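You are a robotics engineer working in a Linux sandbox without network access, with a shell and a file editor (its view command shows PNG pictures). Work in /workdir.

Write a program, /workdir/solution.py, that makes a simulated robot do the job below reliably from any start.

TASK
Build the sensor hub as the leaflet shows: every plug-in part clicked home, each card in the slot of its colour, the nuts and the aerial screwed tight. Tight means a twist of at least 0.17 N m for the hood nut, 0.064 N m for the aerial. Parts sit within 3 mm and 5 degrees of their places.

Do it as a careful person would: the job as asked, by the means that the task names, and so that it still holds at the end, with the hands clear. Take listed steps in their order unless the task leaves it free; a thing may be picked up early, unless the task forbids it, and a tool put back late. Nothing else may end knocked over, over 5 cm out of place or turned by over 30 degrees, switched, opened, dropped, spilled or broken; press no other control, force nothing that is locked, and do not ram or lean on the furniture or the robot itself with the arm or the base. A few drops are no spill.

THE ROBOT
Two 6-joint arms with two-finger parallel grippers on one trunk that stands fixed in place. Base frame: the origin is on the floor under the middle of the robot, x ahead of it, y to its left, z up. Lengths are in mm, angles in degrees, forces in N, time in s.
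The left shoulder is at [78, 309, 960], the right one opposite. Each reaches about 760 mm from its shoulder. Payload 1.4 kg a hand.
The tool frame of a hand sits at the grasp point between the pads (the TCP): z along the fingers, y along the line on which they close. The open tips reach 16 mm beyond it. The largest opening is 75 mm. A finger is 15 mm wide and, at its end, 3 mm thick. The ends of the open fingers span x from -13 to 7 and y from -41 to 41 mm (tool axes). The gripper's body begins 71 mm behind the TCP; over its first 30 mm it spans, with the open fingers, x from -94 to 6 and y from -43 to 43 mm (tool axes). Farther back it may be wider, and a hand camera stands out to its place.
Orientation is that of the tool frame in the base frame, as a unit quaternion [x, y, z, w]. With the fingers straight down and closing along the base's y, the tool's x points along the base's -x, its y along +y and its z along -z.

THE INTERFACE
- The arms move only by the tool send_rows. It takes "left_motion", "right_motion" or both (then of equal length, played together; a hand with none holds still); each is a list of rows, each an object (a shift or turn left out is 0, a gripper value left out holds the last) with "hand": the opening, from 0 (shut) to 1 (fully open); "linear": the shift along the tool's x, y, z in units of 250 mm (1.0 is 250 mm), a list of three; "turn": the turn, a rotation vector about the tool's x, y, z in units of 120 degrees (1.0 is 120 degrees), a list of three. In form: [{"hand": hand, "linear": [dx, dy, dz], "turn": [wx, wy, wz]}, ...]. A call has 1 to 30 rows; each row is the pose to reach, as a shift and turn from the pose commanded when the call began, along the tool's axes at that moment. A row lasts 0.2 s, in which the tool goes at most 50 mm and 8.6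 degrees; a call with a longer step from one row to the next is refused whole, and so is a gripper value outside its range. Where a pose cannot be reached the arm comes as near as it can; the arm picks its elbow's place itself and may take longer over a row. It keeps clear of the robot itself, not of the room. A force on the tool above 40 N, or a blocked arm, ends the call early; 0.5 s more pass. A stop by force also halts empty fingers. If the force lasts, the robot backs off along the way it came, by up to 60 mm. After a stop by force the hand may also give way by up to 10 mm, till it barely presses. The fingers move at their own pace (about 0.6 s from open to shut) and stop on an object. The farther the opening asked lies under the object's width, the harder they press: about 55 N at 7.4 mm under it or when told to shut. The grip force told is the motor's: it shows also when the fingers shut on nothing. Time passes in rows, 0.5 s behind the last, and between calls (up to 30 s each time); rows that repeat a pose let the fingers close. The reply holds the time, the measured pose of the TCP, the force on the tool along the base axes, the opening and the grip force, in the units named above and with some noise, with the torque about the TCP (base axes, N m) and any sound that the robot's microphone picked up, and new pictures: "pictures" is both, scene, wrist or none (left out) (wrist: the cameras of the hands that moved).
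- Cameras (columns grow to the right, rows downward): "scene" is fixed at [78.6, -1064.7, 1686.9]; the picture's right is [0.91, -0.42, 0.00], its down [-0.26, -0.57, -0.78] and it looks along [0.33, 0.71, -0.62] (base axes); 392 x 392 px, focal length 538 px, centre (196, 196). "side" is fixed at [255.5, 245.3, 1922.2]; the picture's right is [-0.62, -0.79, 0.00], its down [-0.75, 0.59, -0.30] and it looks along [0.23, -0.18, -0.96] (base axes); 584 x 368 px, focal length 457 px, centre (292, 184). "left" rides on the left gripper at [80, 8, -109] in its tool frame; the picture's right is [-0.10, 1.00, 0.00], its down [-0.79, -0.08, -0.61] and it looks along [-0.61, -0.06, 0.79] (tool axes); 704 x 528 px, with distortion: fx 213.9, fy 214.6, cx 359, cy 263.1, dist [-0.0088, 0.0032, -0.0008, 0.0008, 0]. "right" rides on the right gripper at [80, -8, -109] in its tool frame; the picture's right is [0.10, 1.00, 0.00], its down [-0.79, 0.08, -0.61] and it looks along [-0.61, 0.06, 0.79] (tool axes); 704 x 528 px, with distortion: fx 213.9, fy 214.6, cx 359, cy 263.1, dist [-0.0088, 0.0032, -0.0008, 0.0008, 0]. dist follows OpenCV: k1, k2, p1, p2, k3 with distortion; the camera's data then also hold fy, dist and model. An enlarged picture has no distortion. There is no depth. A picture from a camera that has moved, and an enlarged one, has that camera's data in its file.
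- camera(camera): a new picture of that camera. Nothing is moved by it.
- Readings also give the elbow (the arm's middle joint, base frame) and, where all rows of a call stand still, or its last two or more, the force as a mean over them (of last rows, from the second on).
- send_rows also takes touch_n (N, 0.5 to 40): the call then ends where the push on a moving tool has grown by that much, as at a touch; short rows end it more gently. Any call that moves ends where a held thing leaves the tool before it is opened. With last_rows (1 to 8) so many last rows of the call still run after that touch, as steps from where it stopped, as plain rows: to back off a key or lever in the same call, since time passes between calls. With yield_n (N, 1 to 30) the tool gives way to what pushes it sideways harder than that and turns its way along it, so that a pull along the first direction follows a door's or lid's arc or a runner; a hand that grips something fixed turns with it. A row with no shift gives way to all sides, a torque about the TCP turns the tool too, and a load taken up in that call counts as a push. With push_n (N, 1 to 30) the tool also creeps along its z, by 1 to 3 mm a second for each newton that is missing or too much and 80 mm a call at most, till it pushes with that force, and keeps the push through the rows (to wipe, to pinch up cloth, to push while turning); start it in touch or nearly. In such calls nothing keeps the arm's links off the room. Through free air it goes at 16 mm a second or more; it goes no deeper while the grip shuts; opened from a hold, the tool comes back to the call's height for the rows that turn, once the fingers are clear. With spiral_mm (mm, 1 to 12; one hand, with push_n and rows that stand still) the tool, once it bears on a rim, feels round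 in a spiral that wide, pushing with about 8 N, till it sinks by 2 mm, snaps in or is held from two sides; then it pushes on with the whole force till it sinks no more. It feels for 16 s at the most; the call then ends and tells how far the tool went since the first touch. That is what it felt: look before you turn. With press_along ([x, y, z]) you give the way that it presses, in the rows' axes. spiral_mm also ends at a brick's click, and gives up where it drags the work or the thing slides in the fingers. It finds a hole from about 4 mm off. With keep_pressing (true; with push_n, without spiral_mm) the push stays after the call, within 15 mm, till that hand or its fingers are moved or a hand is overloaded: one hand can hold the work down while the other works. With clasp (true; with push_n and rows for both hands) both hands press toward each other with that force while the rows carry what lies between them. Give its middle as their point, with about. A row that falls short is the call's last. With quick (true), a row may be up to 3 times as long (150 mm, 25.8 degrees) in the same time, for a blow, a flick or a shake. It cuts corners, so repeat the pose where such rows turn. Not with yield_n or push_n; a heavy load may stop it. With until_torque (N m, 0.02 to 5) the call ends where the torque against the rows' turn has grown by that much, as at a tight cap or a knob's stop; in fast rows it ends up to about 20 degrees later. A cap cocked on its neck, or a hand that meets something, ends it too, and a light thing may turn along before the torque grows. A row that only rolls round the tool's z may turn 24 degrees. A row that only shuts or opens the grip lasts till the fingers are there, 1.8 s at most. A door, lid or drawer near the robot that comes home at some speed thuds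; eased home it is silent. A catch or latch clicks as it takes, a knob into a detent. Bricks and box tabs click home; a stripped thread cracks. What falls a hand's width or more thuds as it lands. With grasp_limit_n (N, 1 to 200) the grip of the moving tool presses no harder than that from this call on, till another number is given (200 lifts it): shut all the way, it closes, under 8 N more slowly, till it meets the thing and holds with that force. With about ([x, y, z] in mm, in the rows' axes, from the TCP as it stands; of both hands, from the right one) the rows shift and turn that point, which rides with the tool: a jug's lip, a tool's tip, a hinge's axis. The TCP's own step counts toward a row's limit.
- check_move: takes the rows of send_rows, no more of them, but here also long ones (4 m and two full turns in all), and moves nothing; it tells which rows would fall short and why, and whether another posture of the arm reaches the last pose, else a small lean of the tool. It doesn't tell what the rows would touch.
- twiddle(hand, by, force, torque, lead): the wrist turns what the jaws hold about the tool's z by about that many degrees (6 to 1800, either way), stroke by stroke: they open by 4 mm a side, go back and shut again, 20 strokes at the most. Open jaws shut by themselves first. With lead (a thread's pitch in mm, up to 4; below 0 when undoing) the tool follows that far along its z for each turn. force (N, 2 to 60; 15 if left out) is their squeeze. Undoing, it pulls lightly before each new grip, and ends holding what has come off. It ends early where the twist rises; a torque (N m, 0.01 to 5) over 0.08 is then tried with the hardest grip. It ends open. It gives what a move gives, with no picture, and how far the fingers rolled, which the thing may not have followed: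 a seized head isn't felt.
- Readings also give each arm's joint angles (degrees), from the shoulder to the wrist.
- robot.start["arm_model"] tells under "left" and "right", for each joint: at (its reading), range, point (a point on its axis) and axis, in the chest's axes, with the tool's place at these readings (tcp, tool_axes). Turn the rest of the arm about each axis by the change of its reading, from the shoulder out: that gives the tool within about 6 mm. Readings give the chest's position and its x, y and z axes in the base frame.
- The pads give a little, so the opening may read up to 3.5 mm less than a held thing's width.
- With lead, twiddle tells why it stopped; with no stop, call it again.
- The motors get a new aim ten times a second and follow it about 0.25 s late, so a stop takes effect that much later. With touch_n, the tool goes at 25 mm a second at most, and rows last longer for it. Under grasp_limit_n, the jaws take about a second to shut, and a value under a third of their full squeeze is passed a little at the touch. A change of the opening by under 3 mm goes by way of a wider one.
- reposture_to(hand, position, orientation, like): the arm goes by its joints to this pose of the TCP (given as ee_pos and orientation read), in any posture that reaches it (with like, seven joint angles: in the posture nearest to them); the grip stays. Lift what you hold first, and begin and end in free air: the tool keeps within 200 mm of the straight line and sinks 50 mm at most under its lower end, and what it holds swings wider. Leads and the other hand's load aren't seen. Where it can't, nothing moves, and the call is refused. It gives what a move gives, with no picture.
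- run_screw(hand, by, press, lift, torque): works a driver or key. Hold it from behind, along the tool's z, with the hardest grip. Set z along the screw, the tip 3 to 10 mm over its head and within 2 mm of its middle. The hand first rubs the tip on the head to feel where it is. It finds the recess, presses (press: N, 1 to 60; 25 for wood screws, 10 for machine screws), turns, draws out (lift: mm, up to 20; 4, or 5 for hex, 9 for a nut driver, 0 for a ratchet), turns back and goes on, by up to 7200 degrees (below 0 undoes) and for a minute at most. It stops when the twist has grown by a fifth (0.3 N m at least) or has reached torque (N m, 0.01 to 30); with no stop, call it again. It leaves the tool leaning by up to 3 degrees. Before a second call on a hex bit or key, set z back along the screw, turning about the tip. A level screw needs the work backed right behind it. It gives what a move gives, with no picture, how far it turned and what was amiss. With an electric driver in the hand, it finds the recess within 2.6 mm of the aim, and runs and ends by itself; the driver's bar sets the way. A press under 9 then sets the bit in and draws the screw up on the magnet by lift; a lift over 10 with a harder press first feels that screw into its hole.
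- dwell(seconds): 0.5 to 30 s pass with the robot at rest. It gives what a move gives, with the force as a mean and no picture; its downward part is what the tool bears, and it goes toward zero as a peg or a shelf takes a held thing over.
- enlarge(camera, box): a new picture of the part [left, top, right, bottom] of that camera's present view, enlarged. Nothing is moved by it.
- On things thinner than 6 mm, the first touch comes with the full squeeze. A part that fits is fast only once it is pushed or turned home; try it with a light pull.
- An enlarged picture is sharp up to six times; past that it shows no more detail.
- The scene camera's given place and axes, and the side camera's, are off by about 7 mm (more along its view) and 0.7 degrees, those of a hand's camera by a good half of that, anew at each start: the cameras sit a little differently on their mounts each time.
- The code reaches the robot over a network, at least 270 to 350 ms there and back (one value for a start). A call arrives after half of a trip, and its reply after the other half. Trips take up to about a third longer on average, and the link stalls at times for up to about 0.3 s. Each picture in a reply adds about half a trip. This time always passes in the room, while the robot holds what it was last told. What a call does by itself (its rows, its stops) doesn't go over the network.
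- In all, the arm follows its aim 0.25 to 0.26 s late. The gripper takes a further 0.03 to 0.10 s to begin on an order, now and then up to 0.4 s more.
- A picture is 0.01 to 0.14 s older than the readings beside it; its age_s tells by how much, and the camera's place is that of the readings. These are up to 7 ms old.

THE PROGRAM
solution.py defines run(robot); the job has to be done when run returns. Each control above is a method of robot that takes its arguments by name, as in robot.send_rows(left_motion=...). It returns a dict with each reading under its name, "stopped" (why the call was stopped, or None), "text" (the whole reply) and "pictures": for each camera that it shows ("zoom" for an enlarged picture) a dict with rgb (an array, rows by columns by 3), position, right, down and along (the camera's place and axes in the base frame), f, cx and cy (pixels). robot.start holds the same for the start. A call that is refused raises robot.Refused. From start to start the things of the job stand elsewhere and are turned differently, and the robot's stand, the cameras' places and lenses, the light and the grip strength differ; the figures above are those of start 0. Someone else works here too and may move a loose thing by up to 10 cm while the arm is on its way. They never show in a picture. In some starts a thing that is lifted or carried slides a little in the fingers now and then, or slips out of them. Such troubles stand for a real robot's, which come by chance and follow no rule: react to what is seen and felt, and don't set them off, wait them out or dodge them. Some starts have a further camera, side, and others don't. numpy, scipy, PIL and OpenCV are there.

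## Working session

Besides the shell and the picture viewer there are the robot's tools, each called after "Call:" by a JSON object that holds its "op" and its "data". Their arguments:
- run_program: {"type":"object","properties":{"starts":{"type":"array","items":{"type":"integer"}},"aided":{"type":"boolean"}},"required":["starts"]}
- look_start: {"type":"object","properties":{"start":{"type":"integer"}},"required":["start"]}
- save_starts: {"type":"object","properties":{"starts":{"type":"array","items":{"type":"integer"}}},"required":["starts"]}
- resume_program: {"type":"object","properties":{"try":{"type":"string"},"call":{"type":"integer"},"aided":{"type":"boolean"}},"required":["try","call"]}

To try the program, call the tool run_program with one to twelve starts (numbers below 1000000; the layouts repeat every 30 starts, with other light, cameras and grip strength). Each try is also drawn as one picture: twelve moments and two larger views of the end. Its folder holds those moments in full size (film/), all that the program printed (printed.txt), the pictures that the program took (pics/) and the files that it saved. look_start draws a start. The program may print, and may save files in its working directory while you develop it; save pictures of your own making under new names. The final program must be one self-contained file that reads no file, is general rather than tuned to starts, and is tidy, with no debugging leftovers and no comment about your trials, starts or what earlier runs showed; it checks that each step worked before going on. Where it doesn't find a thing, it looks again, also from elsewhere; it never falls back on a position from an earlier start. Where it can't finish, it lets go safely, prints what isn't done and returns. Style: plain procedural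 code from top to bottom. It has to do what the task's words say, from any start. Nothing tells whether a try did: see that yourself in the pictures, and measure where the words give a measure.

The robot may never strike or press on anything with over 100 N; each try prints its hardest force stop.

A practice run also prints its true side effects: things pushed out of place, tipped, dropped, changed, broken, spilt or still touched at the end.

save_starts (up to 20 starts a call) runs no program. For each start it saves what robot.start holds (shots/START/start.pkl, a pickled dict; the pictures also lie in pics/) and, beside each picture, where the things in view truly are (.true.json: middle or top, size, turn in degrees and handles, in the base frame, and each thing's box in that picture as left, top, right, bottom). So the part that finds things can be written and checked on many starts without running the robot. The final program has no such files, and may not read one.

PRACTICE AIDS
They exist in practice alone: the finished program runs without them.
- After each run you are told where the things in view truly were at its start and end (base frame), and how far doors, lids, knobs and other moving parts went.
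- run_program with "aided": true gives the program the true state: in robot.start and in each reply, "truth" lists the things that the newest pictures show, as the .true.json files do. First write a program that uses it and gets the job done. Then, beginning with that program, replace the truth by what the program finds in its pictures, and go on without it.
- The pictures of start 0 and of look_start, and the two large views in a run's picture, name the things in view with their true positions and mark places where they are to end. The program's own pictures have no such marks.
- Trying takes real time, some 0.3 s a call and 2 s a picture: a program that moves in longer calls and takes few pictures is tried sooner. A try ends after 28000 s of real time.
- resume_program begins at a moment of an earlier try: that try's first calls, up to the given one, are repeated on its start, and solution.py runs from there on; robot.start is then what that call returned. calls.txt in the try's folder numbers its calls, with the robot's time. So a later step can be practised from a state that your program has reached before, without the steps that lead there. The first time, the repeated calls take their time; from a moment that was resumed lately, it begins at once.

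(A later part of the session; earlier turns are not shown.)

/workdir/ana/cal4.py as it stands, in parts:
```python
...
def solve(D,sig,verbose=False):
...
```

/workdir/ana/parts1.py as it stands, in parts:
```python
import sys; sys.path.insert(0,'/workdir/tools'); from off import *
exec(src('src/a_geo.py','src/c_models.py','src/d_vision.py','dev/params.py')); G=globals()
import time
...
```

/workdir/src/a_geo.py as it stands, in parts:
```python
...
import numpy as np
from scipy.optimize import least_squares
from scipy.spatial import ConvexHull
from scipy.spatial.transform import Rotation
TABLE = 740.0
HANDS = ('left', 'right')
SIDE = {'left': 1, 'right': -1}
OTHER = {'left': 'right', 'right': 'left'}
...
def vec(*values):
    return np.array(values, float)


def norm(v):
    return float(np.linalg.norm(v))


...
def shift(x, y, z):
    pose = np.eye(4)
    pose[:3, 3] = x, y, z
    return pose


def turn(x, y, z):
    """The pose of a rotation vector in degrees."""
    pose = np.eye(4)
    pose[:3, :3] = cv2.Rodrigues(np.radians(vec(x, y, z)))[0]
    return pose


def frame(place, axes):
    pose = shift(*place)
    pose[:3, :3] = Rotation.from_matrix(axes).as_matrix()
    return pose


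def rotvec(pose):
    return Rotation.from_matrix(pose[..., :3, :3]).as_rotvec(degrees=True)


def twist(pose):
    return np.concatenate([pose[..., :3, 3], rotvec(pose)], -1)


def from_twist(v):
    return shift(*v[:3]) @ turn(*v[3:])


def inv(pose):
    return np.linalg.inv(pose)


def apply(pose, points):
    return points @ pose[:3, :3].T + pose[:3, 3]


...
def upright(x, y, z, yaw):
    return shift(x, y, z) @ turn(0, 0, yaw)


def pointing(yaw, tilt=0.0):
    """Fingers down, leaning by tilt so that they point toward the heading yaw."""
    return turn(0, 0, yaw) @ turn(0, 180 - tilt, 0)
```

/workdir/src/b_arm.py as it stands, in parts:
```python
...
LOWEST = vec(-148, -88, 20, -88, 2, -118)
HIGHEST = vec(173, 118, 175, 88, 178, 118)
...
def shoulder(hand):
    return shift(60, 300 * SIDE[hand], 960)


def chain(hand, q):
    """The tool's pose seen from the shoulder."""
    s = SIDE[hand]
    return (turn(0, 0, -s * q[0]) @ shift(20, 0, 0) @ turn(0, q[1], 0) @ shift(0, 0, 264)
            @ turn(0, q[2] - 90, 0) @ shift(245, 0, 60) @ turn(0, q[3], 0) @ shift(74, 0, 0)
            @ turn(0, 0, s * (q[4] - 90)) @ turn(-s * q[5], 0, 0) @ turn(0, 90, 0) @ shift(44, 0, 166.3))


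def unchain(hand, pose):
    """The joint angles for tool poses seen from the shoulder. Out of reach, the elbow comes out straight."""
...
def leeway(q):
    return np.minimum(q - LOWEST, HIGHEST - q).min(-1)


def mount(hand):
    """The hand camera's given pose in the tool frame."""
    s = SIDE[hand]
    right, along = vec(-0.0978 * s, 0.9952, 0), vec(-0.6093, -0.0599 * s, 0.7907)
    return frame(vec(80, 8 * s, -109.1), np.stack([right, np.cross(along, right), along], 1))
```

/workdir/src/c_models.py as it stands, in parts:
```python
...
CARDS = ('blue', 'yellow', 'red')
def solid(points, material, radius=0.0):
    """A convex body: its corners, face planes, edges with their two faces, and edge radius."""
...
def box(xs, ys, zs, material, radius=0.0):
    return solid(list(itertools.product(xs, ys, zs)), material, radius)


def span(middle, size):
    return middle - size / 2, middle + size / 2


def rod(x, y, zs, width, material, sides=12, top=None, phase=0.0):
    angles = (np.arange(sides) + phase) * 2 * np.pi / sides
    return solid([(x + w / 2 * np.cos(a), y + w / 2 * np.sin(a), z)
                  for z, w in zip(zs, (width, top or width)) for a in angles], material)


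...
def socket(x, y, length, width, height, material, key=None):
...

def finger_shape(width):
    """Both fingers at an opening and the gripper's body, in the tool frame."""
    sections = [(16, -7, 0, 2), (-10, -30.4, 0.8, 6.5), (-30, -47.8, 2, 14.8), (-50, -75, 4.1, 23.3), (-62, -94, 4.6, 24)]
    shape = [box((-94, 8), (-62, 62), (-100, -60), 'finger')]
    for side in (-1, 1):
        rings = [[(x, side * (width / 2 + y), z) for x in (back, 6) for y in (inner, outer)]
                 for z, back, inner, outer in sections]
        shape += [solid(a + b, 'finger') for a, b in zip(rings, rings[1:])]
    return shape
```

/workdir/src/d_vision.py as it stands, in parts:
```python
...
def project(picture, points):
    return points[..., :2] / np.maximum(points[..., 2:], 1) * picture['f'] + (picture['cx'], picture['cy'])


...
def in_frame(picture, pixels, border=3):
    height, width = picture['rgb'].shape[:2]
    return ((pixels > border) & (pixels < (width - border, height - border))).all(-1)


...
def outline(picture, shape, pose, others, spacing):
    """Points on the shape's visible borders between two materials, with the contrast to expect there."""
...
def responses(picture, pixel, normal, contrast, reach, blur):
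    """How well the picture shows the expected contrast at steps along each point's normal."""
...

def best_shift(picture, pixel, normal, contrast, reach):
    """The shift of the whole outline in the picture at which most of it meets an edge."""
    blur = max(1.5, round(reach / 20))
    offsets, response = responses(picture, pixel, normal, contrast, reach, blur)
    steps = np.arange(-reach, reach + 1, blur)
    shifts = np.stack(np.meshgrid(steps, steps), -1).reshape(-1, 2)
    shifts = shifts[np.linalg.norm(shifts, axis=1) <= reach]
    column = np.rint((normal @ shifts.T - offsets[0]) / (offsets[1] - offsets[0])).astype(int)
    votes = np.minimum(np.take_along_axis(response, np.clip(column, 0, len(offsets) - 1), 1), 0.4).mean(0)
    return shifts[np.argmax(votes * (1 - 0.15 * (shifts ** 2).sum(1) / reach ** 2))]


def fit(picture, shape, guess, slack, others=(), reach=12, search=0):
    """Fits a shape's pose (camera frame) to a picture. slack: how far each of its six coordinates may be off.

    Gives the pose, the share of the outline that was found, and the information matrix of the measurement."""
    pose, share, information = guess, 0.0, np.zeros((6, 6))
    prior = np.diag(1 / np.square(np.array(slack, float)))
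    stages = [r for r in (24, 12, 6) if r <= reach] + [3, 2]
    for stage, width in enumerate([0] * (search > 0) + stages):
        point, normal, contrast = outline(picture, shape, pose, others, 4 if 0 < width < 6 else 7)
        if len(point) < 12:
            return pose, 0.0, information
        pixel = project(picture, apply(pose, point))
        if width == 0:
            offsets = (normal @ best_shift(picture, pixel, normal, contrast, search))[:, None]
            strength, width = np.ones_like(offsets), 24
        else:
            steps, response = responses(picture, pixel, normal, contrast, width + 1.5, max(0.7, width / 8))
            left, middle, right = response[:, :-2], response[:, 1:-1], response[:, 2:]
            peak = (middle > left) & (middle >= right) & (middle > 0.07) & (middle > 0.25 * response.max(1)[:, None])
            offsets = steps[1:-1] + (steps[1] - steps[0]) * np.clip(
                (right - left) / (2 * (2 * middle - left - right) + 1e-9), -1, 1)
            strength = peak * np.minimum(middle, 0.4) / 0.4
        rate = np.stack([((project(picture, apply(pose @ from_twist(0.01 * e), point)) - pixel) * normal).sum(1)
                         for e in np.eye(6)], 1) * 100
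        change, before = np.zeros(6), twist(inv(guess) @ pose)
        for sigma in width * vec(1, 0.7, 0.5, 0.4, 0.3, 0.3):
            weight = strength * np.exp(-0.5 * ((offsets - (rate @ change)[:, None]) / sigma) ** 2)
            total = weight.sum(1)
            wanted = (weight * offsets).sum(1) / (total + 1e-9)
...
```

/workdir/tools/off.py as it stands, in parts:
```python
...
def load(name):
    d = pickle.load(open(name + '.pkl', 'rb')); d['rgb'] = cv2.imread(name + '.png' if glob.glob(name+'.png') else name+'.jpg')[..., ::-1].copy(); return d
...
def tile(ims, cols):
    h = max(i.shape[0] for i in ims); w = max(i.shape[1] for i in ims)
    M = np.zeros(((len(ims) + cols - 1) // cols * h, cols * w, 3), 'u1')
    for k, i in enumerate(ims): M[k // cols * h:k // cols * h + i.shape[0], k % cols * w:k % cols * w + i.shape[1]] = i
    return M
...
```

```bash
cd /workdir; python3 - <<'E'
s=open('src/c_models.py').read()
s=s[:s.index('def finger_shape')]
s+='''def finger_shape(width):
    """Both fingers at an opening and the gripper's body, in the tool frame."""
    sections = [(16, -7, 0, 2), (-10, -30.4, 0.8, 6.5), (-30, -47.8, 2, 14.8), (-50, -75, 4.1, 23.3), (-62, -94, 4.6, 24)]
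    shape = [box((-96, 8), (-62, 62), (-100, -60), 'finger')]
    for side in (-1, 1):
        rings = [[(x, side * (width / 2 + y), z) for x in (back, 6) for y in (inner, outer)]
                 for z, back, inner, outer in sections]
        shape += [solid(a + b, 'finger') for a, b in zip(rings, rings[1:])]
    return shape


def card_shape(colour):
    return [box((-0.7, 0.7), (-28, 28), (6, 34), colour), box((-0.7, 0.7), (-28, 8.7), (0, 6), colour),
            box((-0.7, 0.7), (10.7, 28), (0, 6), colour), box((-6, 6), (-16, 16), (34, 44), colour, 1),
            box((-0.8, 0.8), (-18.8, 6.2), (0.6, 5.5), 'gold'), box((-0.8, 0.8), (11.5, 21.7), (0.6, 5.5), 'gold'),
            rod(0, 10, (44, 44.1), 5.5, 'white')]


# Where the plug-in parts go on the board, and the sockets' length, width, height, material and key.
PLACES = {'blue': [(-95, 20)], 'yellow': [(-67, 20)], 'red': [(-39, 20)],
          'relay': [(98, 38), (66, 38), (34, 38)], 'fuse': [(82, -3), (42, -3)],
          'flex': [(-96, -48), (-64, -48), (-32, -48), (0, -48)], 'terminal': [(32, -48), (64, -48), (96, -48)]}
SOCKETS = {'relay': (19.6, 32.6, 7, 'black', 3.8), 'fuse': (30.6, 14.6, 6, 'black', None),
           'flex': (28.6, 16.6, 4.2, 'cream', 5), 'terminal': (26.6, 18.6, 6, 'green', 5)}
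PLATE = 12.6
POSTS = [(-125, 24), (125, 24)]


def board_shape():
    shape = [box((-115, 115), (-65, 65), (-1.6, 0), 'pcb'), box((-14, 8), (-11.5, 27.5), (0, 24.4), 'black', 1),
             box(span(-3, 18.5), span(8, 7.5), (24.4, 24.45), 'white')]
    shape += [rod(x, y, (0, 0.05), 7.7, 'gold') for x, y in ((-109, 58), (109, -12))]
    shape += [box(span(x, 7.8), span(-31, 4.4), (0, 1), 'black') for x in range(-100, 100, 32)]
    for colour in CARDS:
        x, y = PLACES[colour][0]
        shape += [box(span(x, 18.6), span(y, 69.3), (0, 0.05), colour), box(span(x, 6.2), span(y, 50), (0, 7.6), 'black')]
        shape += [box(span(x, 7.7), span(y + side * 28.3, 6.6), (0, 20), 'white') for side in (-1, 1)]
    return shape + [body for kind in SOCKETS for x, y in PLACES[kind] for body in socket(x, y, *SOCKETS[kind])]


def chassis_shape():
    feet = [(x, y) for x in (-109, 0, 109) for y in (-58, 58)] + [(109, -12)]
    return ([box((-145, 145), (-75, 75), (PLATE - 7.4, PLATE), 'metal', 1)]
            + [rod(x, y, (PLATE, PLATE + 8), 8.7, 'gold', 6, phase=0.5) for x, y in feet]
            + [rod(x, y, (PLATE, PLATE + 63), 11.3, 'post', 6, phase=0.5) for x, y in POSTS]
            + [rod(x, y, (PLATE + 63, PLATE + 80), 6, 'post', 8) for x, y in POSTS])


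SHAPES = {
    'chassis': chassis_shape(), 'board': board_shape(), **{colour: card_shape(colour) for colour in CARDS},
    'hood': [box((-138, 138), (-38, 47), (0, 65.4), 'hood'), box((-138, 138), (-47, 46.9), (7.5, 65.5), 'hood'),
             box(span(0, 53), span(0, 15.5), (65.5, 81), 'black', 1.5), rod(75, 0, (65.5, 68.5), 12, 'gold', 6, phase=0.5),
             box(span(-70, 66.5), span(-30, 15), (65.5, 65.55), 'white')]
    + [rod(x, 0, (65.5, 65.55), 7, 'black') for x, _ in POSTS],
    'relay': [box((-7.5, 7.5), (-14, 14), (4.2, 27), 'orange', 1), box(span(0, 14.7), span(0, 27.5), (0, 4.2), 'black'),
              box(span(3.8, 3.3), (-16, -14), (1, 4.4), 'orange'), box(span(0, 6.8), span(-10.8, 3.4), (27, 27.1), 'white')],
    'fuse': [box((-13, 13), (-5, 5), (0, 18), 'purple', 1)] + [box(span(x, 6.1), (-5.1, 5.1), (0, 3.7), 'white') for x in (-8, 8)],
    'flex': [box((-12, 12), (-6, 6), (0, 12), 'cream', 1), box(span(5, 2.7), (-8, -6), (1, 4), 'cream'),
             box(span(-5.5, 9.8), (-0.2, 0.2), (12, 31.4), 'brown'), box(span(-5.5, 9.7), span(0, 3.9), (31.4, 38), 'black', 0.5)],
    'terminal': [box((-11, 11), (-7, 7), (0, 18), 'green', 1), box(span(5, 3), (-9, -7), (1, 5), 'green')]
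    + [box(span(x, 4), (-7.1, -7), (8.5, 13.5), 'black') for x in (-7.1, 0, 7.1)]
    + [rod(x, 1, (18, 18.2), 4.5, 'white') for x in (-7.1, 0, 7.1)],
    'nut': [rod(0, 0, (0, 10.5), 22, 'black', 20)],
    'aerial': [rod(0, 0, (0, 9), 11, 'gold'), rod(0, 0, (9, 21), 11, 'black'), rod(0, 0, (21, 26), 11, 'black', top=7.1),
               rod(0, 0, (26, 55), 7.1, 'black', top=5.9), rod(0, 0, (55, 57), 5.9, 'black', top=2.9)]}
CORNERS = {kind: np.concatenate([body['points'] for body in shape]) for kind, shape in SHAPES.items()}
WRIST = [box((-76, -12), (-32, 32), (-205, -100), 'finger'), box((-140, -12), (-36, 36), (-205, -132), 'finger'),
         box((8, 66), (-22, 22), (-125, -80), 'finger'), box((64, 96), (-24, 24), (-126, -94), 'finger')]


def skin(shape, spacing=2.5):
    """Points on the surface of a shape, for finding how near something comes to it."""
    cloud = []
    for body in shape:
        low, high = body['points'].min(0), body['points'].max(0)
        if high[2] - low[2] > 0.3:
            axes = [np.linspace(a, b, int((b - a) / spacing) + 2) for a, b in zip(low, high)]
            grid = np.stack(np.meshgrid(*axes), -1).reshape(-1, 3)
            cloud += [grid[((grid == high) | (grid == low) & (1, 1, 0)).any(1)]]
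    return np.concatenate(cloud)


SKINS = {kind: skin(shape) for kind, shape in SHAPES.items()}
'''
s=s.replace("((grid == high) | (grid == low) & (1, 1, 0)).any(1)","(grid == high).any(1) | (grid == low)[:, :2].any(1)")
open('src/c_models.py','w').write(s)
E
cat > src/e_state.py <<'E'


# ---------------------------------------------------------------- what is known: one Kalman filter for arms and things

# An arm's errors: of its base, its joints' zeros, its tool, a part that changes as it moves, and its camera's mount.
ARM_SPREAD = vec(6, 6, 7, 0.6, 0.6, 0.6, 0.2, 0.4, 0.8, 2.5, 1.2, 2.5, 2.3, 2.3, 2.3,
                 0.8, 0.8, 0.8, 0.25, 0.25, 0.25, 3, 3, 3, 0.4, 0.4, 0.4)
SLOTS = {'left': np.arange(27), 'right': np.arange(27, 54)}
WORLD = {}
ARMS = {}
THINGS = []


def begin(robot):
    WORLD.update(robot=robot, state=np.zeros(54), spread=np.diag(np.tile(ARM_SPREAD, 2) ** 2), fixtures=np.zeros((0, 3)))
    THINGS.clear()
    for hand in HANDS:
        WORLD['state'][SLOTS[hand][2]] = -5
        ARMS[hand] = {'held': None, 'q': np.zeros(6), 'lags': np.outer((-1, 1), FRICTION), 'synced': False}
    take_readings(robot.start)


def take_readings(reply):
    for hand, arm in ARMS.items():
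        if hand + '_ee_pos' in reply:
            read = frame(reply[hand + '_ee_pos'], Rotation.from_quat(reply[hand + '_orientation']).as_matrix())
            q = unchain(hand, inv(shoulder(hand)) @ read)
            kept, drift = np.exp(-max(0, np.abs(q - arm['q']).max() - 0.3) / 25), SLOTS[hand][15:21]
            WORLD['state'][drift] *= kept
            WORLD['spread'][drift] *= kept
            WORLD['spread'][:, drift] *= kept
            WORLD['spread'][drift, drift] += (1 - kept ** 2) * ARM_SPREAD[15:21] ** 2
            arm.update(q=q, width=reply[hand + '_grip_width'])


def call(name, **arguments):
    reply = getattr(WORLD['robot'], name)(**arguments)
    take_readings(reply)
    return reply


def arm_ends(hand):
    error = WORLD['state'][SLOTS[hand]]
    return shoulder(hand) @ from_twist(error[:6]), error[6:12], shift(*error[12:15]) @ from_twist(error[15:21])


def tool_pose(hand, q=None):
    """Where the tool truly is at the joint readings q, or now."""
    base, zeros, tool = arm_ends(hand)
    return base @ chain(hand, (ARMS[hand]['q'] if q is None else q) + zeros) @ tool


def joints_for(hand, pose):
    base, zeros, tool = arm_ends(hand)
    return unchain(hand, inv(base) @ pose @ inv(tool)) - zeros


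def lens(hand):
    error = WORLD['state'][SLOTS[hand]]
    return shift(*error[21:24]) @ mount(hand) @ turn(*error[24:])


def camera_pose(hand, q=None):
    return tool_pose(hand, q) @ lens(hand)


def own_pose(thing):
    """A thing's pose in the room or, while it is held, in the tool frame."""
    return thing['anchor'] @ from_twist(WORLD['state'][thing['slots']])


def pose_of(thing):
    return own_pose(thing) if thing['hand'] is None else tool_pose(thing['hand']) @ own_pose(thing)


def place_of(thing):
    return apply(pose_of(thing), (CORNERS[thing['kind']].min(0) + CORNERS[thing['kind']].max(0)) / 2)


def loosen(thing, slack):
    """Adds doubt to a thing's pose; slack holds shifts and turns along the axes of the room, or of the holding tool."""
    axes = np.kron(np.eye(2), own_pose(thing)[:3, :3])
    WORLD['spread'][np.ix_(thing['slots'], thing['slots'])] += axes.T @ np.diag(np.square(slack)) @ axes


def set_pose(thing, pose, slack, hand=None):
    thing.update(anchor=pose if hand is None else inv(tool_pose(hand)) @ pose, hand=hand)
    WORLD['state'][thing['slots']] = 0
    WORLD['spread'][thing['slots']] = WORLD['spread'][:, thing['slots']] = 0
    loosen(thing, slack)


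def add_thing(kind, pose, slack):
    thing = {'kind': kind, 'slots': len(WORLD['state']) + np.arange(6), 'home': False}
    WORLD.update(state=np.pad(WORLD['state'], (0, 6)), spread=np.pad(WORLD['spread'], (0, 6)))
    set_pose(thing, pose, slack)
    THINGS.append(thing)
    return thing


def things_of(*kinds):
    return [thing for thing in THINGS if thing['kind'] in kinds]


def linearised(function, slots):
    """A pose that depends on the state, and the rates of its twist."""
    pose, rates, state = function(), np.zeros((6, len(WORLD['state']))), WORLD['state']
    for slot in slots:
        state[slot] += 0.01
        rates[:, slot] = twist(inv(pose) @ function()) * 100
        state[slot] -= 0.01
    return pose, rates


def correct(rates, residual, noise, gate=60):
    """The filter's update. A measurement far outside what was expected is left out."""
    spread = WORLD['spread']
    inverse = np.linalg.inv(rates @ spread @ rates.T + noise)
    surprise = residual @ inverse @ residual
    if surprise < gate:
        gain = spread @ rates.T @ inverse / max(1, surprise / 25)
        WORLD['state'] += gain @ residual
        spread = spread - gain @ rates @ spread
        WORLD['spread'] = (spread + spread.T) / 2
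    return surprise < gate
E
cat > src/f_move.py <<'E'


# ---------------------------------------------------------------- moving the arms

def sync(hand):
    """Gives the arm an absolute command, so that the command that later rows start from is known."""
    arm = ARMS[hand]
    arm['aim'] = np.clip(arm['q'], LOWEST + 1, HIGHEST - 1)
    pose = shoulder(hand) @ chain(hand, arm['aim'])
    try:
        call('reposture_to', hand=hand, position=pose[:3, 3].tolist(),
             orientation=Rotation.from_matrix(pose[:3, :3]).as_quat().tolist())
        arm['synced'] = True
    except WORLD['robot'].Refused:
        arm['synced'] = False


def paced(hand, aims, pace):
    """Joint commands, one a row, that pass through the aims at no more than pace (mm a row)."""
    rows = []
    for a, b in zip(aims, aims[1:]):
        poses = np.array([chain(hand, q) for q in np.linspace(a, b, 7)])
        steps = twist(inv(poses[:-1]) @ poses[1:])
        length = 6 * max(np.linalg.norm(steps[:, :3], axis=1).max(), 5.5 * np.linalg.norm(steps[:, 3:], axis=1).max())
        rows += list(np.linspace(a, b, int(length / pace) + 2)[1:])
    return rows


def play(aims, pace=42, hold=1, **options):
    """Runs each hand's command through its list of joint aims. Gives the last reply."""
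    paths = {hand: paced(hand, [ARMS[hand]['aim'], *aims[hand]], pace) for hand in aims}
    count = max(map(len, paths.values())) + hold
    for first in range(0, count, 30):
        motions = {}
        for hand, path in paths.items():
            part = [path[min(i, len(path) - 1)] for i in range(first, min(count, first + 30))]
            steps = twist(inv(chain(hand, ARMS[hand]['aim'])) @ np.array([chain(hand, q) for q in part]))
            motions[hand + '_motion'] = [{'linear': (s[:3] / 250).tolist(), 'turn': (s[3:] / 120).tolist()} for s in steps]
            ARMS[hand]['aim'] = part[-1]
        reply = call('send_rows', **motions, **options)
        if reply['stopped']:
            for hand in aims:
                ARMS[hand].update(aim=ARMS[hand]['q'], synced=False)
            break
    return reply


def leading(hand, path):
    """The aims that take the joints along a path: each joint lags its command by its friction."""
    arm = ARMS[hand]
    q, lag, aims = arm['q'], arm['aim'] - arm['q'], []
    for goal in path:
        low, high = arm['lags']
        sliding = np.abs(lag - np.where(goal > q, high, low)) < 0.15
        lag = np.where((np.abs(goal - q) < 0.02) | sliding, lag, np.where(goal > q, high, low))
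        aims += [np.clip(q + lag, LOWEST - 2, HIGHEST + 1), np.clip(goal + lag, LOWEST - 2, HIGHEST + 1)]
        q = goal
    return aims


def follow(paths, pace=42, **options):
    """Takes each hand along its path of joint readings through free air, and learns the joints' lags from it."""
    before = {hand: ARMS[hand]['q'] for hand in paths}
    reply = play({hand: leading(hand, path) for hand, path in paths.items()}, pace, **options)
    for hand, path in paths.items():
        arm = ARMS[hand]
        run, lag = arm['q'] - [before[hand], *path][-2], arm['aim'] - arm['q']
        for side, sign in enumerate((-1, 1)):
            telling = (sign * run > 0.6) & (np.abs(lag - sign * FRICTION) < 0.8) & arm['synced']
            arm['lags'][side] += 0.6 * telling * (lag - arm['lags'][side])
    return reply


def line(hand, *poses, step=25):
    """Joint readings along straight lines from the tool's present pose through the poses."""
    path, here = [], tool_pose(hand)
    for pose in poses:
        change = twist(inv(here) @ pose)
        count = int(max(norm(change[:3]), 4 * norm(change[3:])) / step) + 1
        path += [joints_for(hand, here @ from_twist(change * (i + 1) / count)) for i in range(count)]
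        here = pose
    return path


def slide(hand, *poses, pace=25, **options):
    return follow({hand: line(hand, *poses)}, pace, **options)


def rates_at(hand, point):
    """Shift (mm) of a point that rides with the tool and turn (degrees) of the tool, for a degree of each joint."""
    q, here = ARMS[hand]['q'], tool_pose(hand)
    moves = [tool_pose(hand, q + 0.01 * e) @ inv(here) for e in np.eye(6)]
    return np.array([[*(apply(move, point) - point), *rotvec(move)] for move in moves]).T * 100


def settle(hand, pose, point=None, within=0.4, weights=(1, 1, 0.5, 0.7, 0.7, 0.7), tries=6):
    """Brings the tool to a pose nearby, above all the given point of it. Reversing a stiff joint is avoided."""
    arm = ARMS[hand]
    point = pose[:3, 3] if point is None else point
    for attempt in range(tries + 1):
        wanted = joints_for(hand, pose) - arm['q']
        rates = vec(*weights)[:, None] * rates_at(hand, apply(tool_pose(hand) @ inv(pose), point))
        miss, options = norm(rates @ wanted), []
        if miss < within or attempt == tries:
            return miss
        for chosen in list(itertools.product((0, 1), repeat=6))[1:]:
            step = np.linalg.lstsq(rates * chosen, rates @ wanted, rcond=1e-3)[0]
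            slack = np.abs(np.where(step > 0, *arm['lags'][::-1]) - (arm['aim'] - arm['q']))
            doubt = (0.03 + 0.12 * slack + 0.03 * np.abs(step)) * chosen * np.linalg.norm(rates, axis=0)
            options.append((np.hypot(norm(rates @ (step - wanted)), norm(doubt)), step))
        expected, step = min(options, key=lambda option: option[0])
        if expected > 0.9 * miss:
            return miss
        follow({hand: [arm['q'] + step]}, 20, hold=0)


def straining(hand, pose, point, force):
    """The joint aims with which the tool, held back at a pose, bears on a point with a force."""
    rates = rates_at(hand, point)[:3] * 180 / np.pi / 1000
    return np.clip(joints_for(hand, pose) + np.degrees(rates.T @ force / STIFFNESS), LOWEST - 2, HIGHEST + 1)


def grip(hand, opening, **options):
    return call('send_rows', **{hand + '_motion': [{'hand': float(np.clip(opening / 75, 0, 1))}]}, **options)
E
cat > src/g_look.py <<'E'


# ---------------------------------------------------------------- looking with the hand cameras

def snap(hand, points, margin=0.0):
    """An enlarged picture from the hand's camera that shows the points, with a margin (mm) round them."""
    local = apply(inv(camera_pose(hand)), np.atleast_2d(points))
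    depth = np.maximum(local[:, 2:], 30)
    pixels, room = local[:, :2] / depth * 214 + (359, 263), margin * 214 / depth
    low, high = np.maximum((pixels - room).min(0), 0), np.minimum((pixels + room).max(0), (704, 528))
    half = np.clip(((high - low) / (704, 528)).max(), 1 / 6, 1) * vec(352, 264)
    middle = np.clip((low + high) / 2, half, (704, 528) - half)
    return enlarged(hand, [*(middle - half), *(middle + half)])


def enlarged(hand, corners):
    picture = dict(call('enlarge', camera=hand, box=[float(value) for value in corners])['pictures']['zoom'])
    given = frame(picture['position'], np.stack([picture['right'], picture['down'], picture['along']], 1))
    picture.update(hand=hand, q=unchain(hand, inv(shoulder(hand)) @ given @ inv(mount(hand))), width=ARMS[hand]['width'])
    return picture


def seen_from(picture, thing):
    if thing['hand'] == picture['hand']:
        return inv(lens(picture['hand'])) @ own_pose(thing)
    return inv(camera_pose(picture['hand'], picture['q'])) @ pose_of(thing)


def scenery(picture, thing=None):
    """The fingers and the other things in view, in the camera's frame."""
    hand = picture['hand']
    scene = [(finger_shape(picture['width']), inv(lens(hand))),
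             (finger_shape(ARMS[OTHER[hand]]['width']) + WRIST, inv(camera_pose(hand, picture['q'])) @ tool_pose(OTHER[hand]))]
    scene += [(SHAPES[other['kind']], seen_from(picture, other)) for other in THINGS if other is not thing]
    corners = [apply(pose, np.concatenate([body['points'] for body in shape])) for shape, pose in scene]
    return [item for item, points in zip(scene, corners) if (in_frame(picture, project(picture, points), -80) & (points[:, 2] > 20)).any()]


def measure(picture, shape, function, slots, others, least=0.55):
    """Fits a shape whose pose in the camera's frame is a function of the state, and corrects the state by it."""
    guess, rates = linearised(function, slots)
    expected = rates @ WORLD['spread'] @ rates.T
    doubt = np.sqrt(np.linalg.eigvalsh(expected[:3, :3]).max()) * picture['f'] / max(guess[2, 3], 60)
    pose, share, found, noise = fit(picture, shape, guess, 4 * expected + np.diag([0.25] * 6), others, min(4 * doubt + 6, 200))
    if share < least:
        return False
    ray = inv(pose)[:3, 3]
    noise = noise + np.diag(vec(0.1, 0.1, 0.1, 0.1, 0.1, 0.1) ** 2) + np.pad(np.outer(ray, ray) * 0.005 ** 2, (0, 3))
    return correct(rates, found, noise)


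def register(picture, thing, least=0.55):
    slots = np.concatenate([SLOTS[hand] for hand in {picture['hand'], thing['hand']} - {None}] + [thing['slots']])
    return measure(picture, SHAPES[thing['kind']], lambda: seen_from(picture, thing), slots, scenery(picture, thing), least)


def observe(hand, thing, margin=10, least=0.55):
    """Takes a picture of a thing and corrects its pose. Tells whether it was seen where it should be."""
    return register(snap(hand, apply(pose_of(thing), CORNERS[thing['kind']]), margin), thing, least)


def find_fingers(hand):
    picture = snap(hand, apply(tool_pose(hand), np.array([(0, -ARMS[hand]['width'] / 2, 0), (0, ARMS[hand]['width'] / 2, 0)])), 40)
    return measure(picture, finger_shape(picture['width']), lambda: inv(lens(hand)), SLOTS[hand][21:], (), 0.4)
E
```

```text
(no output)
```

```bash
cd /workdir; cp src/d_vision.py dev/d_vision_old.py; python3 - <<'E'
s=open('src/d_vision.py').read()
i=s.index('def best_shift')
s=s[:i]+'''def best_shift(picture, pixel, normal, contrast, reach):
    """The shift of the whole outline in the picture at which most of it meets an edge."""
    stride = max(1.5, reach / 25)
    offsets, response = responses(picture, pixel, normal, contrast, reach, 1.5)
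    response = maximum_filter1d(np.clip(response, 0, 0.35), 2 * round(stride) + 1)
    shifts = np.stack(np.meshgrid(*[np.arange(-reach, reach + 1, stride)] * 2), -1).reshape(-1, 2)
    shifts = shifts[np.linalg.norm(shifts, axis=1) <= reach]
    column = np.rint((normal @ shifts.T - offsets[0]) / (offsets[1] - offsets[0])).astype(int)
    votes = np.take_along_axis(response, np.clip(column, 0, len(offsets) - 1), 1).mean(0)
    return shifts[np.argmax(votes * (1 - 0.15 * (shifts ** 2).sum(1) / reach ** 2))]


def fit(picture, shape, guess, spread, others=(), search=12):
    """Fits a shape's pose (camera frame) to a picture, from a guess with that covariance and up to search px off.

    Gives the pose, the share of the outline that was found, the measured twist from the guess and its covariance."""
    pose, share, information, prior = guess, 0.0, np.zeros((6, 6)), np.linalg.inv(spread)
    stages = [0] * (search > 12) + [24] * (search > 60) + [12] * (search > 9) + [6, 3, 2]
    for width in stages:
        point, normal, contrast = outline(picture, shape, pose, others, 4 if 0 < width < 6 else 7)
        if len(point) < 12:
            share = 0.0
            break
        pixel = project(picture, apply(pose, point))
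        if width == 0:
            offsets = (normal @ best_shift(picture, pixel, normal, contrast, search))[:, None]
            strength, width = np.ones_like(offsets), 6
        else:
            steps, response = responses(picture, pixel, normal, contrast, width + 1.5, np.clip(width / 8, 0.7, 1.5))
            left, middle, right = response[:, :-2], response[:, 1:-1], response[:, 2:]
            peak = (middle > left) & (middle >= right) & (middle > 0.07) & (middle > 0.25 * response.max(1)[:, None])
            offsets = steps[1:-1] + (steps[1] - steps[0]) * np.clip(
                (right - left) / (2 * (2 * middle - left - right) + 1e-9), -1, 1)
            strength = peak * np.minimum(middle, 0.4) / 0.4
        rate = np.stack([((project(picture, apply(pose @ from_twist(0.01 * e), point)) - pixel) * normal).sum(1)
                         for e in np.eye(6)], 1) * 100
        change, before = np.zeros(6), twist(inv(guess) @ pose)
        for sigma in width * vec(1, 0.7, 0.5, 0.4, 0.3, 0.3):
            weight = strength * (np.exp(-0.5 * ((offsets - (rate @ change)[:, None]) / sigma) ** 2) if offsets.shape[1] > 1 else 1)
            total = weight.sum(1)
            wanted = (weight * offsets).sum(1) / (total + 1e-9)
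            trust = total / (total + 0.1) / max(1, len(point) / 40) / max(0.5, width / 4) ** 2
            information = (rate.T * trust) @ rate
            change = np.linalg.solve(information + prior, (rate.T * trust) @ wanted - prior @ before)
        pose = pose @ from_twist(change)
        share = float(((strength > 0) & (np.abs(offsets - (rate @ change)[:, None]) < 1.5)).any(1).mean())
        fit.last = (point, normal, pixel + wanted[:, None] * normal, total / (total + 0.1), outline.ident)
    noise, moved = np.linalg.inv(information + 1e-4 * np.eye(6)), twist(inv(guess) @ pose)
    return pose, share, moved + noise @ prior @ moved, noise
'''
open('src/d_vision.py','w').write(s)
s=open('src/a_geo.py').read()
s=s.replace("from scipy.optimize import least_squares\n","from scipy.ndimage import maximum_filter1d\n")
open('src/a_geo.py','w').write(s)
s=open('src/c_models.py').read()
s=s.replace('''def skin(shape, spacing=2.5):''','def skin(shape):').replace("axes = [np.linspace(a, b, int((b - a) / spacing) + 2)","spacing = 2.5 if (high - low).max() < 100 else 5\n            axes = [np.linspace(a, b, int((b - a) / spacing) + 2)").replace("material, sides=12,","material, sides=16,")
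open('src/c_models.py','w').write(s)
E
cat > src/h_plan.py <<'E'


# ---------------------------------------------------------------- free space and grasps

# The middle of what the fingers pinch, its size, and how low the fingertips go on it.
HOLDS = {'relay': (0, 0, 15, 28, 11), 'fuse': (0, 0, 26, 10, 7.8), 'flex': (0, 0, 24, 12, 5.7), 'terminal': (0, 0, 22, 14, 7.8),
         'board': (-3, 8, 22, 39, 6), 'hood': (0, 0, 53, 15.5, 67.5), 'nut': (0, 0, 22, 22, 2), 'aerial': (0, 0, 11, 11, 7),
         **{colour: (0, 0, 12, 32, 32) for colour in CARDS}}
TILTS = (-24, -12, 0, 10, 20, 28, 36, 44, 51, 58, 65)
PARKED = {hand: shift(250, 520 * s, 1000) @ pointing(40 * s, 10) for hand, s in SIDE.items()}
GRIPPERS = {}


def gripper(opening):
    key = round(opening)
    if key not in GRIPPERS:
        GRIPPERS[key] = finger_shape(key) + WRIST
    return GRIPPERS[key]


def pinch(x, y, low, heading, tilt):
    """The tool's pose with the fingertips over a point and their lowest corner at a height."""
    corner = 6.5 * np.clip(tilt / 40, -1, 1)
    rise = (6.5 - abs(corner)) * abs(np.sin(np.radians(tilt)))
    return shift(x, y, low + rise) @ pointing(heading, tilt) @ shift(0.5 - corner, 0, -16)


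def grasps_for(kind):
    """The ways to hold a thing: the tool's pose in the thing's frame, the width pinched, and a cost."""
    x, y, length, width, low = HOLDS[kind]
    headings = range(0, 360, 20 if kind in ('nut', 'aerial') else 90)
    return [{'pose': pinch(x, y, low, heading, tilt), 'width': length if heading % 180 else width,
             'cost': (tilt / 30) ** 2 + (tilt < 0) * 0.5} for heading in headings for tilt in TILTS]


def obstacles(*skipped):
    return np.concatenate([WORLD['fixtures']] + [apply(pose_of(thing), SKINS[thing['kind']]) for thing in THINGS
                                                 if thing['hand'] is None and not any(thing is other for other in skipped)])


def clearance(bodies, pose, cloud, enough=20.0):
    """How far convex bodies at a pose stay from the table and from a cloud of points."""
    corners = [apply(pose, body['points']) for body in bodies]
    low, high = np.min([c.min(0) for c in corners], 0), np.max([c.max(0) for c in corners], 0)
    gap, near = min(enough, low[2] - TABLE), cloud[cloud[:, 2] > low[2] - enough]
    near = near[((near > low - enough) & (near < high + enough)).all(1)]
    for body, points in zip(bodies, corners):
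        close = near[((near > points.min(0) - gap) & (near < points.max(0) + gap)).all(1)]
        if len(close):
            gap = min(gap, (apply(inv(pose), close) @ body['planes'][:, :3].T + body['planes'][:, 3]).max(1).min())
    return gap


def load_of(hand):
    """The gripper's bodies and the box round what it holds."""
    thing, bodies = ARMS[hand]['held'], gripper(ARMS[hand]['width'])
    if thing is None:
        return bodies
    corners = CORNERS[thing['kind']]
    return bodies + [solid(apply(own_pose(thing), box(*zip(corners.min(0), corners.max(0)), 'black')['points']), 'black')]


def limited(q):
    return np.clip(q, LOWEST + 1, HIGHEST - 1)


def route(hand, goal):
    """A path of joint readings to a tool pose: up, over everything in the way, and down."""
    start, bodies, cloud = tool_pose(hand), load_of(hand), obstacles()
    far = norm(twist(inv(start) @ goal) * (1, 1, 1, 2, 2, 2)) > 90
    needed = min(15, clearance(bodies, start, cloud) - 1, clearance(bodies, goal, cloud) - 1)
    points, best = np.concatenate([body['points'] for body in bodies]), None
    for height in range(TABLE.__int__(), 1061, 30):
        up, down = ([limited(joints_for(hand, shift(0, 0, z - pose[2, 3]) @ pose))
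                     for z in np.linspace(pose[2, 3], max(height, pose[2, 3]), int(max(0, height - pose[2, 3]) / 45 + 1.99))]
                    for pose in (start, goal))
        across = [tool_pose(hand, q) for q in np.linspace(up[-1], down[-1], int(np.abs(up[-1] - down[-1]).max() / 3) + 3)]
        gap = min(apply(pose, points)[:, 2].min() for pose in across) - TABLE - 45 if far else 20
        if gap > 0:
            gap = min(clearance(bodies, pose, cloud) for pose in across) - (15 if far else needed)
        if best is None or gap > best[0]:
            best = gap, up[1:] + down[::-1]
        if gap >= 0:
            break
    return best[1]


def travel(hand, goal, opening=None):
    other = OTHER[hand]
    if norm(tool_pose(other)[:3, 3] - PARKED[other][:3, 3]) > 40 and not ARMS[other].get('busy'):
        follow({other: route(other, PARKED[other])})
    if not ARMS[hand]['synced']:
        sync(hand)
    follow({hand: route(hand, goal)})
    if opening is not None and abs(opening - ARMS[hand]['width']) > 1.5:
        grip(hand, opening)
E
sed -i 's/TABLE.__int__()/int(TABLE)/' src/h_plan.py
cat > dev/dbg.py <<'E'


# ---------------------------------------------------------------- DEV
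import pickle, time, os, traceback, json
np.set_printoptions(precision=2, suppress=True, linewidth=220)
DBG = {'n': 0, 'pic': 0, 'log': None, 'calls': []}
def log(*a):
    if DBG['log'] is None: DBG['log'] = open('log.txt', 'w')
    print(f"[{DBG['n']}]", *a, file=DBG['log'], flush=True)
def extra(r):
    return ' | '.join(l for l in r['text'].split('\n') if not l.startswith(('left', 'right', 'time', 'chest')) and 'of its own' not in l)
_call = call
def call(name, **kw):
    try: r = _call(name, **kw)
    except Exception as e:
        DBG['n'] += 1; log('REFUSED', name, str(e)[:200]); raise
    DBG['n'] += 1; DBG['r'] = r if 'left_ee_pos' in r else DBG.get('r')
    DBG['calls'].append((name, {k: v for k, v in kw.items() if not k.endswith('motion')}, {k: v for k, v in r.items() if k not in ('pictures', 'text')}, {h: dict(q=ARMS[h]['q'], aim=ARMS[h].get('aim')) for h in HANDS}))
    if extra(r) or r.get('stopped'): log('   >', name, r.get('stopped'), extra(r))
    return r
_enlarged = enlarged
def enlarged(hand, corners):
    p = _enlarged(hand, corners); p['n'] = DBG['n']
    cv2.imwrite(f"p{p['n']:04d}.jpg", p['rgb'][..., ::-1], [cv2.IMWRITE_JPEG_QUALITY, 96, cv2.IMWRITE_JPEG_SAMPLING_FACTOR, cv2.IMWRITE_JPEG_SAMPLING_FACTOR_444])
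    pickle.dump({**{k: v for k, v in p.items() if k != 'rgb'}, 'fits': []}, open(f"p{p['n']:04d}.pkl", 'wb'))
    return p
_fit = fit
def fit(picture, shape, guess, spread, others=(), search=12):
    r = _fit(picture, shape, guess, spread, others, search); DBG['fit'] = (guess, spread, others, search, r); return r
_fit.last = None
_correct = correct
def correct(rates, residual, noise, gate=60):
    DBG['chi'] = residual @ np.linalg.inv(rates @ WORLD['spread'] @ rates.T + noise) @ residual
    return _correct(rates, residual, noise, gate)
def kind_of(shape): return next((k for k, s in SHAPES.items() if s is shape), None)
_measure = measure
def measure(picture, shape, function, slots, others, *a, **k):
    DBG['chi'] = -1; t = time.process_time(); ok = _measure(picture, shape, function, slots, others, *a, **k)
    guess, spread, others, search, (pose, share, found, noise) = DBG['fit']
    log(f"   see p{picture.get('n')} {picture['hand'][0]} {kind_of(shape)} {'ok' if ok else 'NO'} sh {share:.2f} chi {DBG['chi']:.0f} srch {search:.0f} d", twist(inv(guess) @ pose).round(1), 'sd', np.sqrt(np.diag(noise)).round(1), f'{time.process_time() - t:.1f}s')
    name = f"p{picture.get('n', 0):04d}.pkl"
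    if os.path.exists(name):
        d = pickle.load(open(name, 'rb')); d['fits'].append(dict(kind=kind_of(shape), guess=guess, spread=spread, search=search, pose=pose, share=share, ok=ok, others=[(kind_of(s), T, len(s)) for s, T in others])); pickle.dump(d, open(name, 'wb'))
    return ok
def checkpoint(name):
    pickle.dump(({k: v for k, v in WORLD.items() if k != 'robot'}, ARMS, THINGS, DBG['n']), open(f'ck_{name}.pkl', 'wb')); log('CHECKPOINT', name, DBG['n'])
def restore(robot, path):
    w, a, t, DBG['n'] = pickle.load(open(path, 'rb')); WORLD.update(w, robot=robot); ARMS.update(a); THINGS[:] = t
KINDS = {'hub chassis': 'chassis', 'main board': 'board', 'hub hood': 'hood', 'relay': 'relay', 'fuse carrier': 'fuse', 'flex connector': 'flex', 'terminal plug': 'terminal'}
def from_truth(robot):
    for t in robot.start['truth']:
        k = KINDS.get(t['name'])
        if k:
            c = (CORNERS[k].min(0) + CORNERS[k].max(0)) / 2
            T = upright(*t['centre'], t['yaw']) @ shift(*-c)
            if k != 'board': T[2, 3] = TABLE
            add_thing(k, T, (1, 1, .3, .1, .1, 1) if k != 'board' else (1, 1, 1, 1 + t['tilt'], 1 + t['tilt'], 1))
def force(hand):
    r = DBG['r']; return np.array(r.get(hand + '_mean force', r[hand + '_contact_force']))
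def run(robot):
    try: main(robot)
    except Exception: log(traceback.format_exc()); print(traceback.format_exc()[-600:])
    finally: pickle.dump(DBG['calls'], open('calls.pkl', 'wb')); checkpoint('end')
E
cat > tools/ov.py <<'E'
# ov.py run out cols scale n...  : overlays of the logged fits
import sys; sys.path.insert(0,'/workdir/tools'); from off import *
exec(src('src/a_geo.py','src/b_arm.py','src/c_models.py','src/d_vision.py')); G=globals()
run,name,cols,k=sys.argv[1],sys.argv[2],int(sys.argv[3]),float(sys.argv[4]); ims=[]
run=glob.glob(f'/workdir/runs/{run}*')[0]
for n in sys.argv[5:]:
    raw=n.endswith('r'); n=int(n.rstrip('r')); d=load(f'{run}/p{n:04d}'); im=(255*(d['rgb']/255.)**(1/1.3)).astype('u1')
    im=cv2.resize(im,None,fx=k,fy=k,interpolation=cv2.INTER_AREA if k<1 else cv2.INTER_CUBIC)
    for f in [] if raw else d['fits']:
        sh=SHAPES[f['kind']] if f['kind'] else finger_shape(d['width'])
        oth=[(SHAPES[a] if a else finger_shape(d['width']),T) for a,T,l in f['others'] if a or l==9]
        p,_,_=outline(d,sh,f['pose'],oth,5/k)
        for u in project(d,apply(f['pose'],p))*k: im[min(int(u[1]),im.shape[0]-1),min(int(u[0]),im.shape[1]-1)]=(255,0,255) if f['ok'] else (0,255,255)
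    cv2.putText(im,str(n),(3,14),0,.5,(255,255,0),1); ims.append(im)
out(name,tile(ims,cols))
E
cat > dev/t1.py <<'E'
def feasible(hand, pose, margin=3):
    return min(leeway(joints_for(hand, pose)), leeway(joints_for(hand, shift(0, 0, 30) @ pose))) > margin
def best_grasp(thing, goals, hands=HANDS, cloud=None):
    cloud = obstacles(thing); opts = []
    for hand in hands:
        for g in grasps_for(thing['kind']):
            for goal in goals:
                a, b = pose_of(thing) @ g['pose'], goal @ g['pose']
                if feasible(hand, a) and feasible(hand, b): opts.append((g['cost'], hand, g, goal))
    for c, hand, g, goal in sorted(opts, key=lambda o: o[0]):
        if clearance(gripper(g['width'] + 10), pose_of(thing) @ g['pose'], cloud) > 1.5 and clearance(gripper(g['width'] + 3), goal @ g['pose'], cloud) > .8: return hand, g, goal
def report(hand, thing, goal, txt):
    log(txt, 'off', twist(inv(goal) @ pose_of(thing)), 'F', force(hand), 'lag', ARMS[hand]['aim'] - ARMS[hand]['q'], 'w', ARMS[hand]['width'])
def pick(hand, thing, g):
    at = lambda h: shift(0, 0, h) @ pose_of(thing) @ g['pose']
    travel(hand, at(70), min(75, g['width'] + 14)); observe(hand, thing)
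    slide(hand, at(25)); observe(hand, thing)
    slide(hand, at(0)); log('arrive', twist(inv(at(0)) @ tool_pose(hand))); log('settle', settle(hand, at(0), within=.8))
    observe(hand, thing)
    grip(hand, 0); log('width', ARMS[hand]['width'], 'of', g['width'])
    set_pose(thing, pose_of(thing), (1, 1, 1, 1.5, 1.5, 1.5), hand); ARMS[hand]['held'] = thing
    observe(hand, thing)
    slide(hand, shift(0, 0, 45) @ tool_pose(hand)); loosen(thing, (.5, .2, .5, 1, 1, 1)); observe(hand, thing)
    log('in hand vs plan', twist(g['pose'] @ own_pose(thing)))
def calibrate():
    for hand in HANDS: sync(hand)
    for hand, s in SIDE.items():
        grip(hand, 30); find_fingers(hand)
        for x, y, z, yaw, tilt in [(400, 250, 960, -15, 10), (380, 80, 930, 20, 0), (420, 300, 900, -50, 25)]:
            travel(hand, shift(x, y * s, z) @ pointing(yaw * s, tilt)); log('lag', ARMS[hand]['aim'] - ARMS[hand]['q'], 'err', twist(inv(shift(x, y * s, z) @ pointing(yaw * s, tilt)) @ tool_pose(hand)))
            observe(hand, things_of('chassis')[0]); observe(hand, things_of('board' if s > 0 else 'hood')[0])
        grip(hand, 60); find_fingers(hand)
        log(hand, WORLD['state'][SLOTS[hand]])
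def main(robot):
    begin(robot); from_truth(robot); calibrate(); checkpoint('cal')
    board, chassis = things_of('board')[0], things_of('chassis')[0]
    goal = lambda h=0: pose_of(chassis) @ shift(0, 0, PLATE + 9.6 + h)
    hand, g, _ = best_grasp(board, [goal()]); log(hand, g['width'], g['cost'])
    pick(hand, board, g); checkpoint('held')
    travel(hand, goal(85) @ inv(own_pose(board)))
    for h in (85, 45, 20, 9):
        slide(hand, goal(h) @ inv(own_pose(board))); report(hand, board, goal(), f'at {h}')
        p = snap(hand, apply(pose_of(chassis), CORNERS['chassis']), 10); loosen(board, (.1, .1, .1, .2, .2, .2)); register(p, board); register(p, chassis)
        log('settle', settle(hand, goal(h) @ inv(own_pose(board)), weights=(1, 1, .5, 1.5, 1.5, 2))); report(hand, board, goal(), f'at {h}')
    checkpoint('over')
    for h in (5, 2, 0, -2, -5):
        slide(hand, goal(h) @ inv(own_pose(board))); report(hand, board, goal(), f'at {h}')
    p = snap(hand, apply(pose_of(chassis), CORNERS['chassis']), 10); loosen(board, (.3, .3, .3, .5, .5, .5)); register(p, board); register(p, chassis); report(hand, board, goal(), 'down')
    set_pose(board, pose_of(board), (1, 1, 1, 1, 1, 1)); ARMS[hand]['held'] = None; grip(hand, g['width'] + 14)
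    slide(hand, shift(0, 0, 60) @ tool_pose(hand)); p = snap(hand, apply(pose_of(chassis), CORNERS['chassis']), 10); register(p, board); register(p, chassis); report(hand, board, goal(), 'free')
    checkpoint('board')
E
cat > m.sh <<'E'
#!/bin/bash
cd /workdir; cat src/[a-y]_*.py dev/dbg.py "$@" > solution.py; python3 -m py_compile solution.py; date
E
chmod +x m.sh; ./m.sh dev/t1.py; python3 -c "
import time;t=time.time()
exec(open('solution.py').read());print(time.time()-t,{k:len(v) for k,v in SKINS.items()})"
```

```text
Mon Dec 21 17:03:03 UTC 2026
0.874237060546875 {'chassis': 4099, 'board': 7883, 'blue': 1188, 'yellow': 1188, 'red': 1188, 'hood': 6761, 'relay': 665, 'fuse': 440, 'flex': 375, 'terminal': 400, 'nut': 280, 'aerial': 536}
```

Call:
{"op": "run_program", "data": {"starts": [16], "aided": true}}

```text
start 16: the program ran to its end; ended at 4 s after 4 calls; force stops 0; side effects: none; picture: runs/011_start16/film.png
truly, at the start (base frame, mm): hub chassis middle [462.0, 80.0, 786.0], turned -80.0 degrees; main board middle [551.0, 410.0, 765.0], turned -85.0 degrees; hub hood middle [549.0, -247.0, 780.0], turned -177.0 degrees; blue sensor card middle [325.0, 292.0, 744.0], turned -103.0 degrees; yellow sensor card middle [380.0, 585.0, 744.0], turned 113.0 degrees; red sensor card middle [434.0, 376.0, 752.0], turned -178.0 degrees; relay middle [287.0, 366.0, 753.0], turned 73.0 degrees; relay middle [328.0, 16.0, 753.0], turned 40.0 degrees; relay middle [279.0, 200.0, 753.0], turned -36.0 degrees; fuse carrier middle [336.0, 352.0, 749.0], turned -146.0 degrees; fuse carrier middle [296.0, 110.0, 749.0], turned 27.0 degrees; flex connector middle [424.0, -347.0, 759.0], turned 89.0 degrees; flex connector middle [352.0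, -112.0, 759.0], turned 177.0 degrees; flex connector middle [293.0, -24.0, 759.0], turned 180.0 degrees; flex connector middle [467.0, -384.0, 759.0], turned -71.0 degrees; terminal plug middle [613.0, 55.0, 749.0], turned 154.0 degrees
truly, at the end (base frame, mm): hub chassis middle [462.0, 80.0, 786.0], turned -80.0 degrees; main board middle [551.0, 410.0, 765.0], turned -85.0 degrees; hub hood middle [549.0, -247.0, 780.0], turned -177.0 degrees; blue sensor card middle [325.0, 292.0, 744.0], turned -103.0 degrees; yellow sensor card middle [380.0, 585.0, 744.0], turned 113.0 degrees; red sensor card middle [434.0, 376.0, 752.0], turned -178.0 degrees; relay middle [287.0, 366.0, 753.0], turned 73.0 degrees; relay middle [328.0, 16.0, 753.0], turned 40.0 degrees; relay middle [279.0, 200.0, 753.0], turned -36.0 degrees; fuse carrier middle [336.0, 352.0, 749.0], turned -146.0 degrees; fuse carrier middle [296.0, 110.0, 749.0], turned 27.0 degrees; flex connector middle [424.0, -347.0, 759.0], turned 89.0 degrees; flex connector middle [352.0, -112.0, 759.0], turned 177.0 degrees; flex connector middle [293.0, -24.0, 759.0], turned 180.0 degrees; flex connector middle [467.0, -384.0, 759.0], turned -71.0 degrees; terminal plug middle [613.0, 55.0, 749.0], turned 154.0 degrees
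, shape, guess, 4 * expected + np.diag([0.25] * 6), others, min(4 * doubt + 6, 200))
                                ~~~^^^^^^^^^^^^^^^^^^^^^^^^^^^^^^^^^^^^^^^^^^^^^^^^^^^^^^^^^^^^^^^^^^^^^^^^^^^^^^^^^^^^^^^^^^^^
  File "solution.py", line 872, in fit
    r = _fit(picture, shape, guess, spread, others, search); DBG['fit'] = (guess, spread, others, search, r); return r
  File "solution.py", line 403, in fit
    stages = [0] * (search > 12) + [24] * (search > 60) + [12] * (search > 9) + [6, 3, 2]
             ~~~~^~~~~~~~~~~~~~~
TypeError: can't multiply sequence by non-int of type 'numpy.bool'
```

```bash
cd /workdir; python3 - <<'E'
s=open('src/d_vision.py').read()
s=s.replace("stages = [0] * (search > 12) + [24] * (search > 60) + [12] * (search > 9) + [6, 3, 2]\n    for width in stages:","for width in [width for width, beyond in ((0, 12), (24, 60), (12, 9)) if search > beyond] + [6, 3, 2]:")
open('src/d_vision.py','w').write(s)
E
./m.sh dev/t1.py
```

```text
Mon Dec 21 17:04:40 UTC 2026
```

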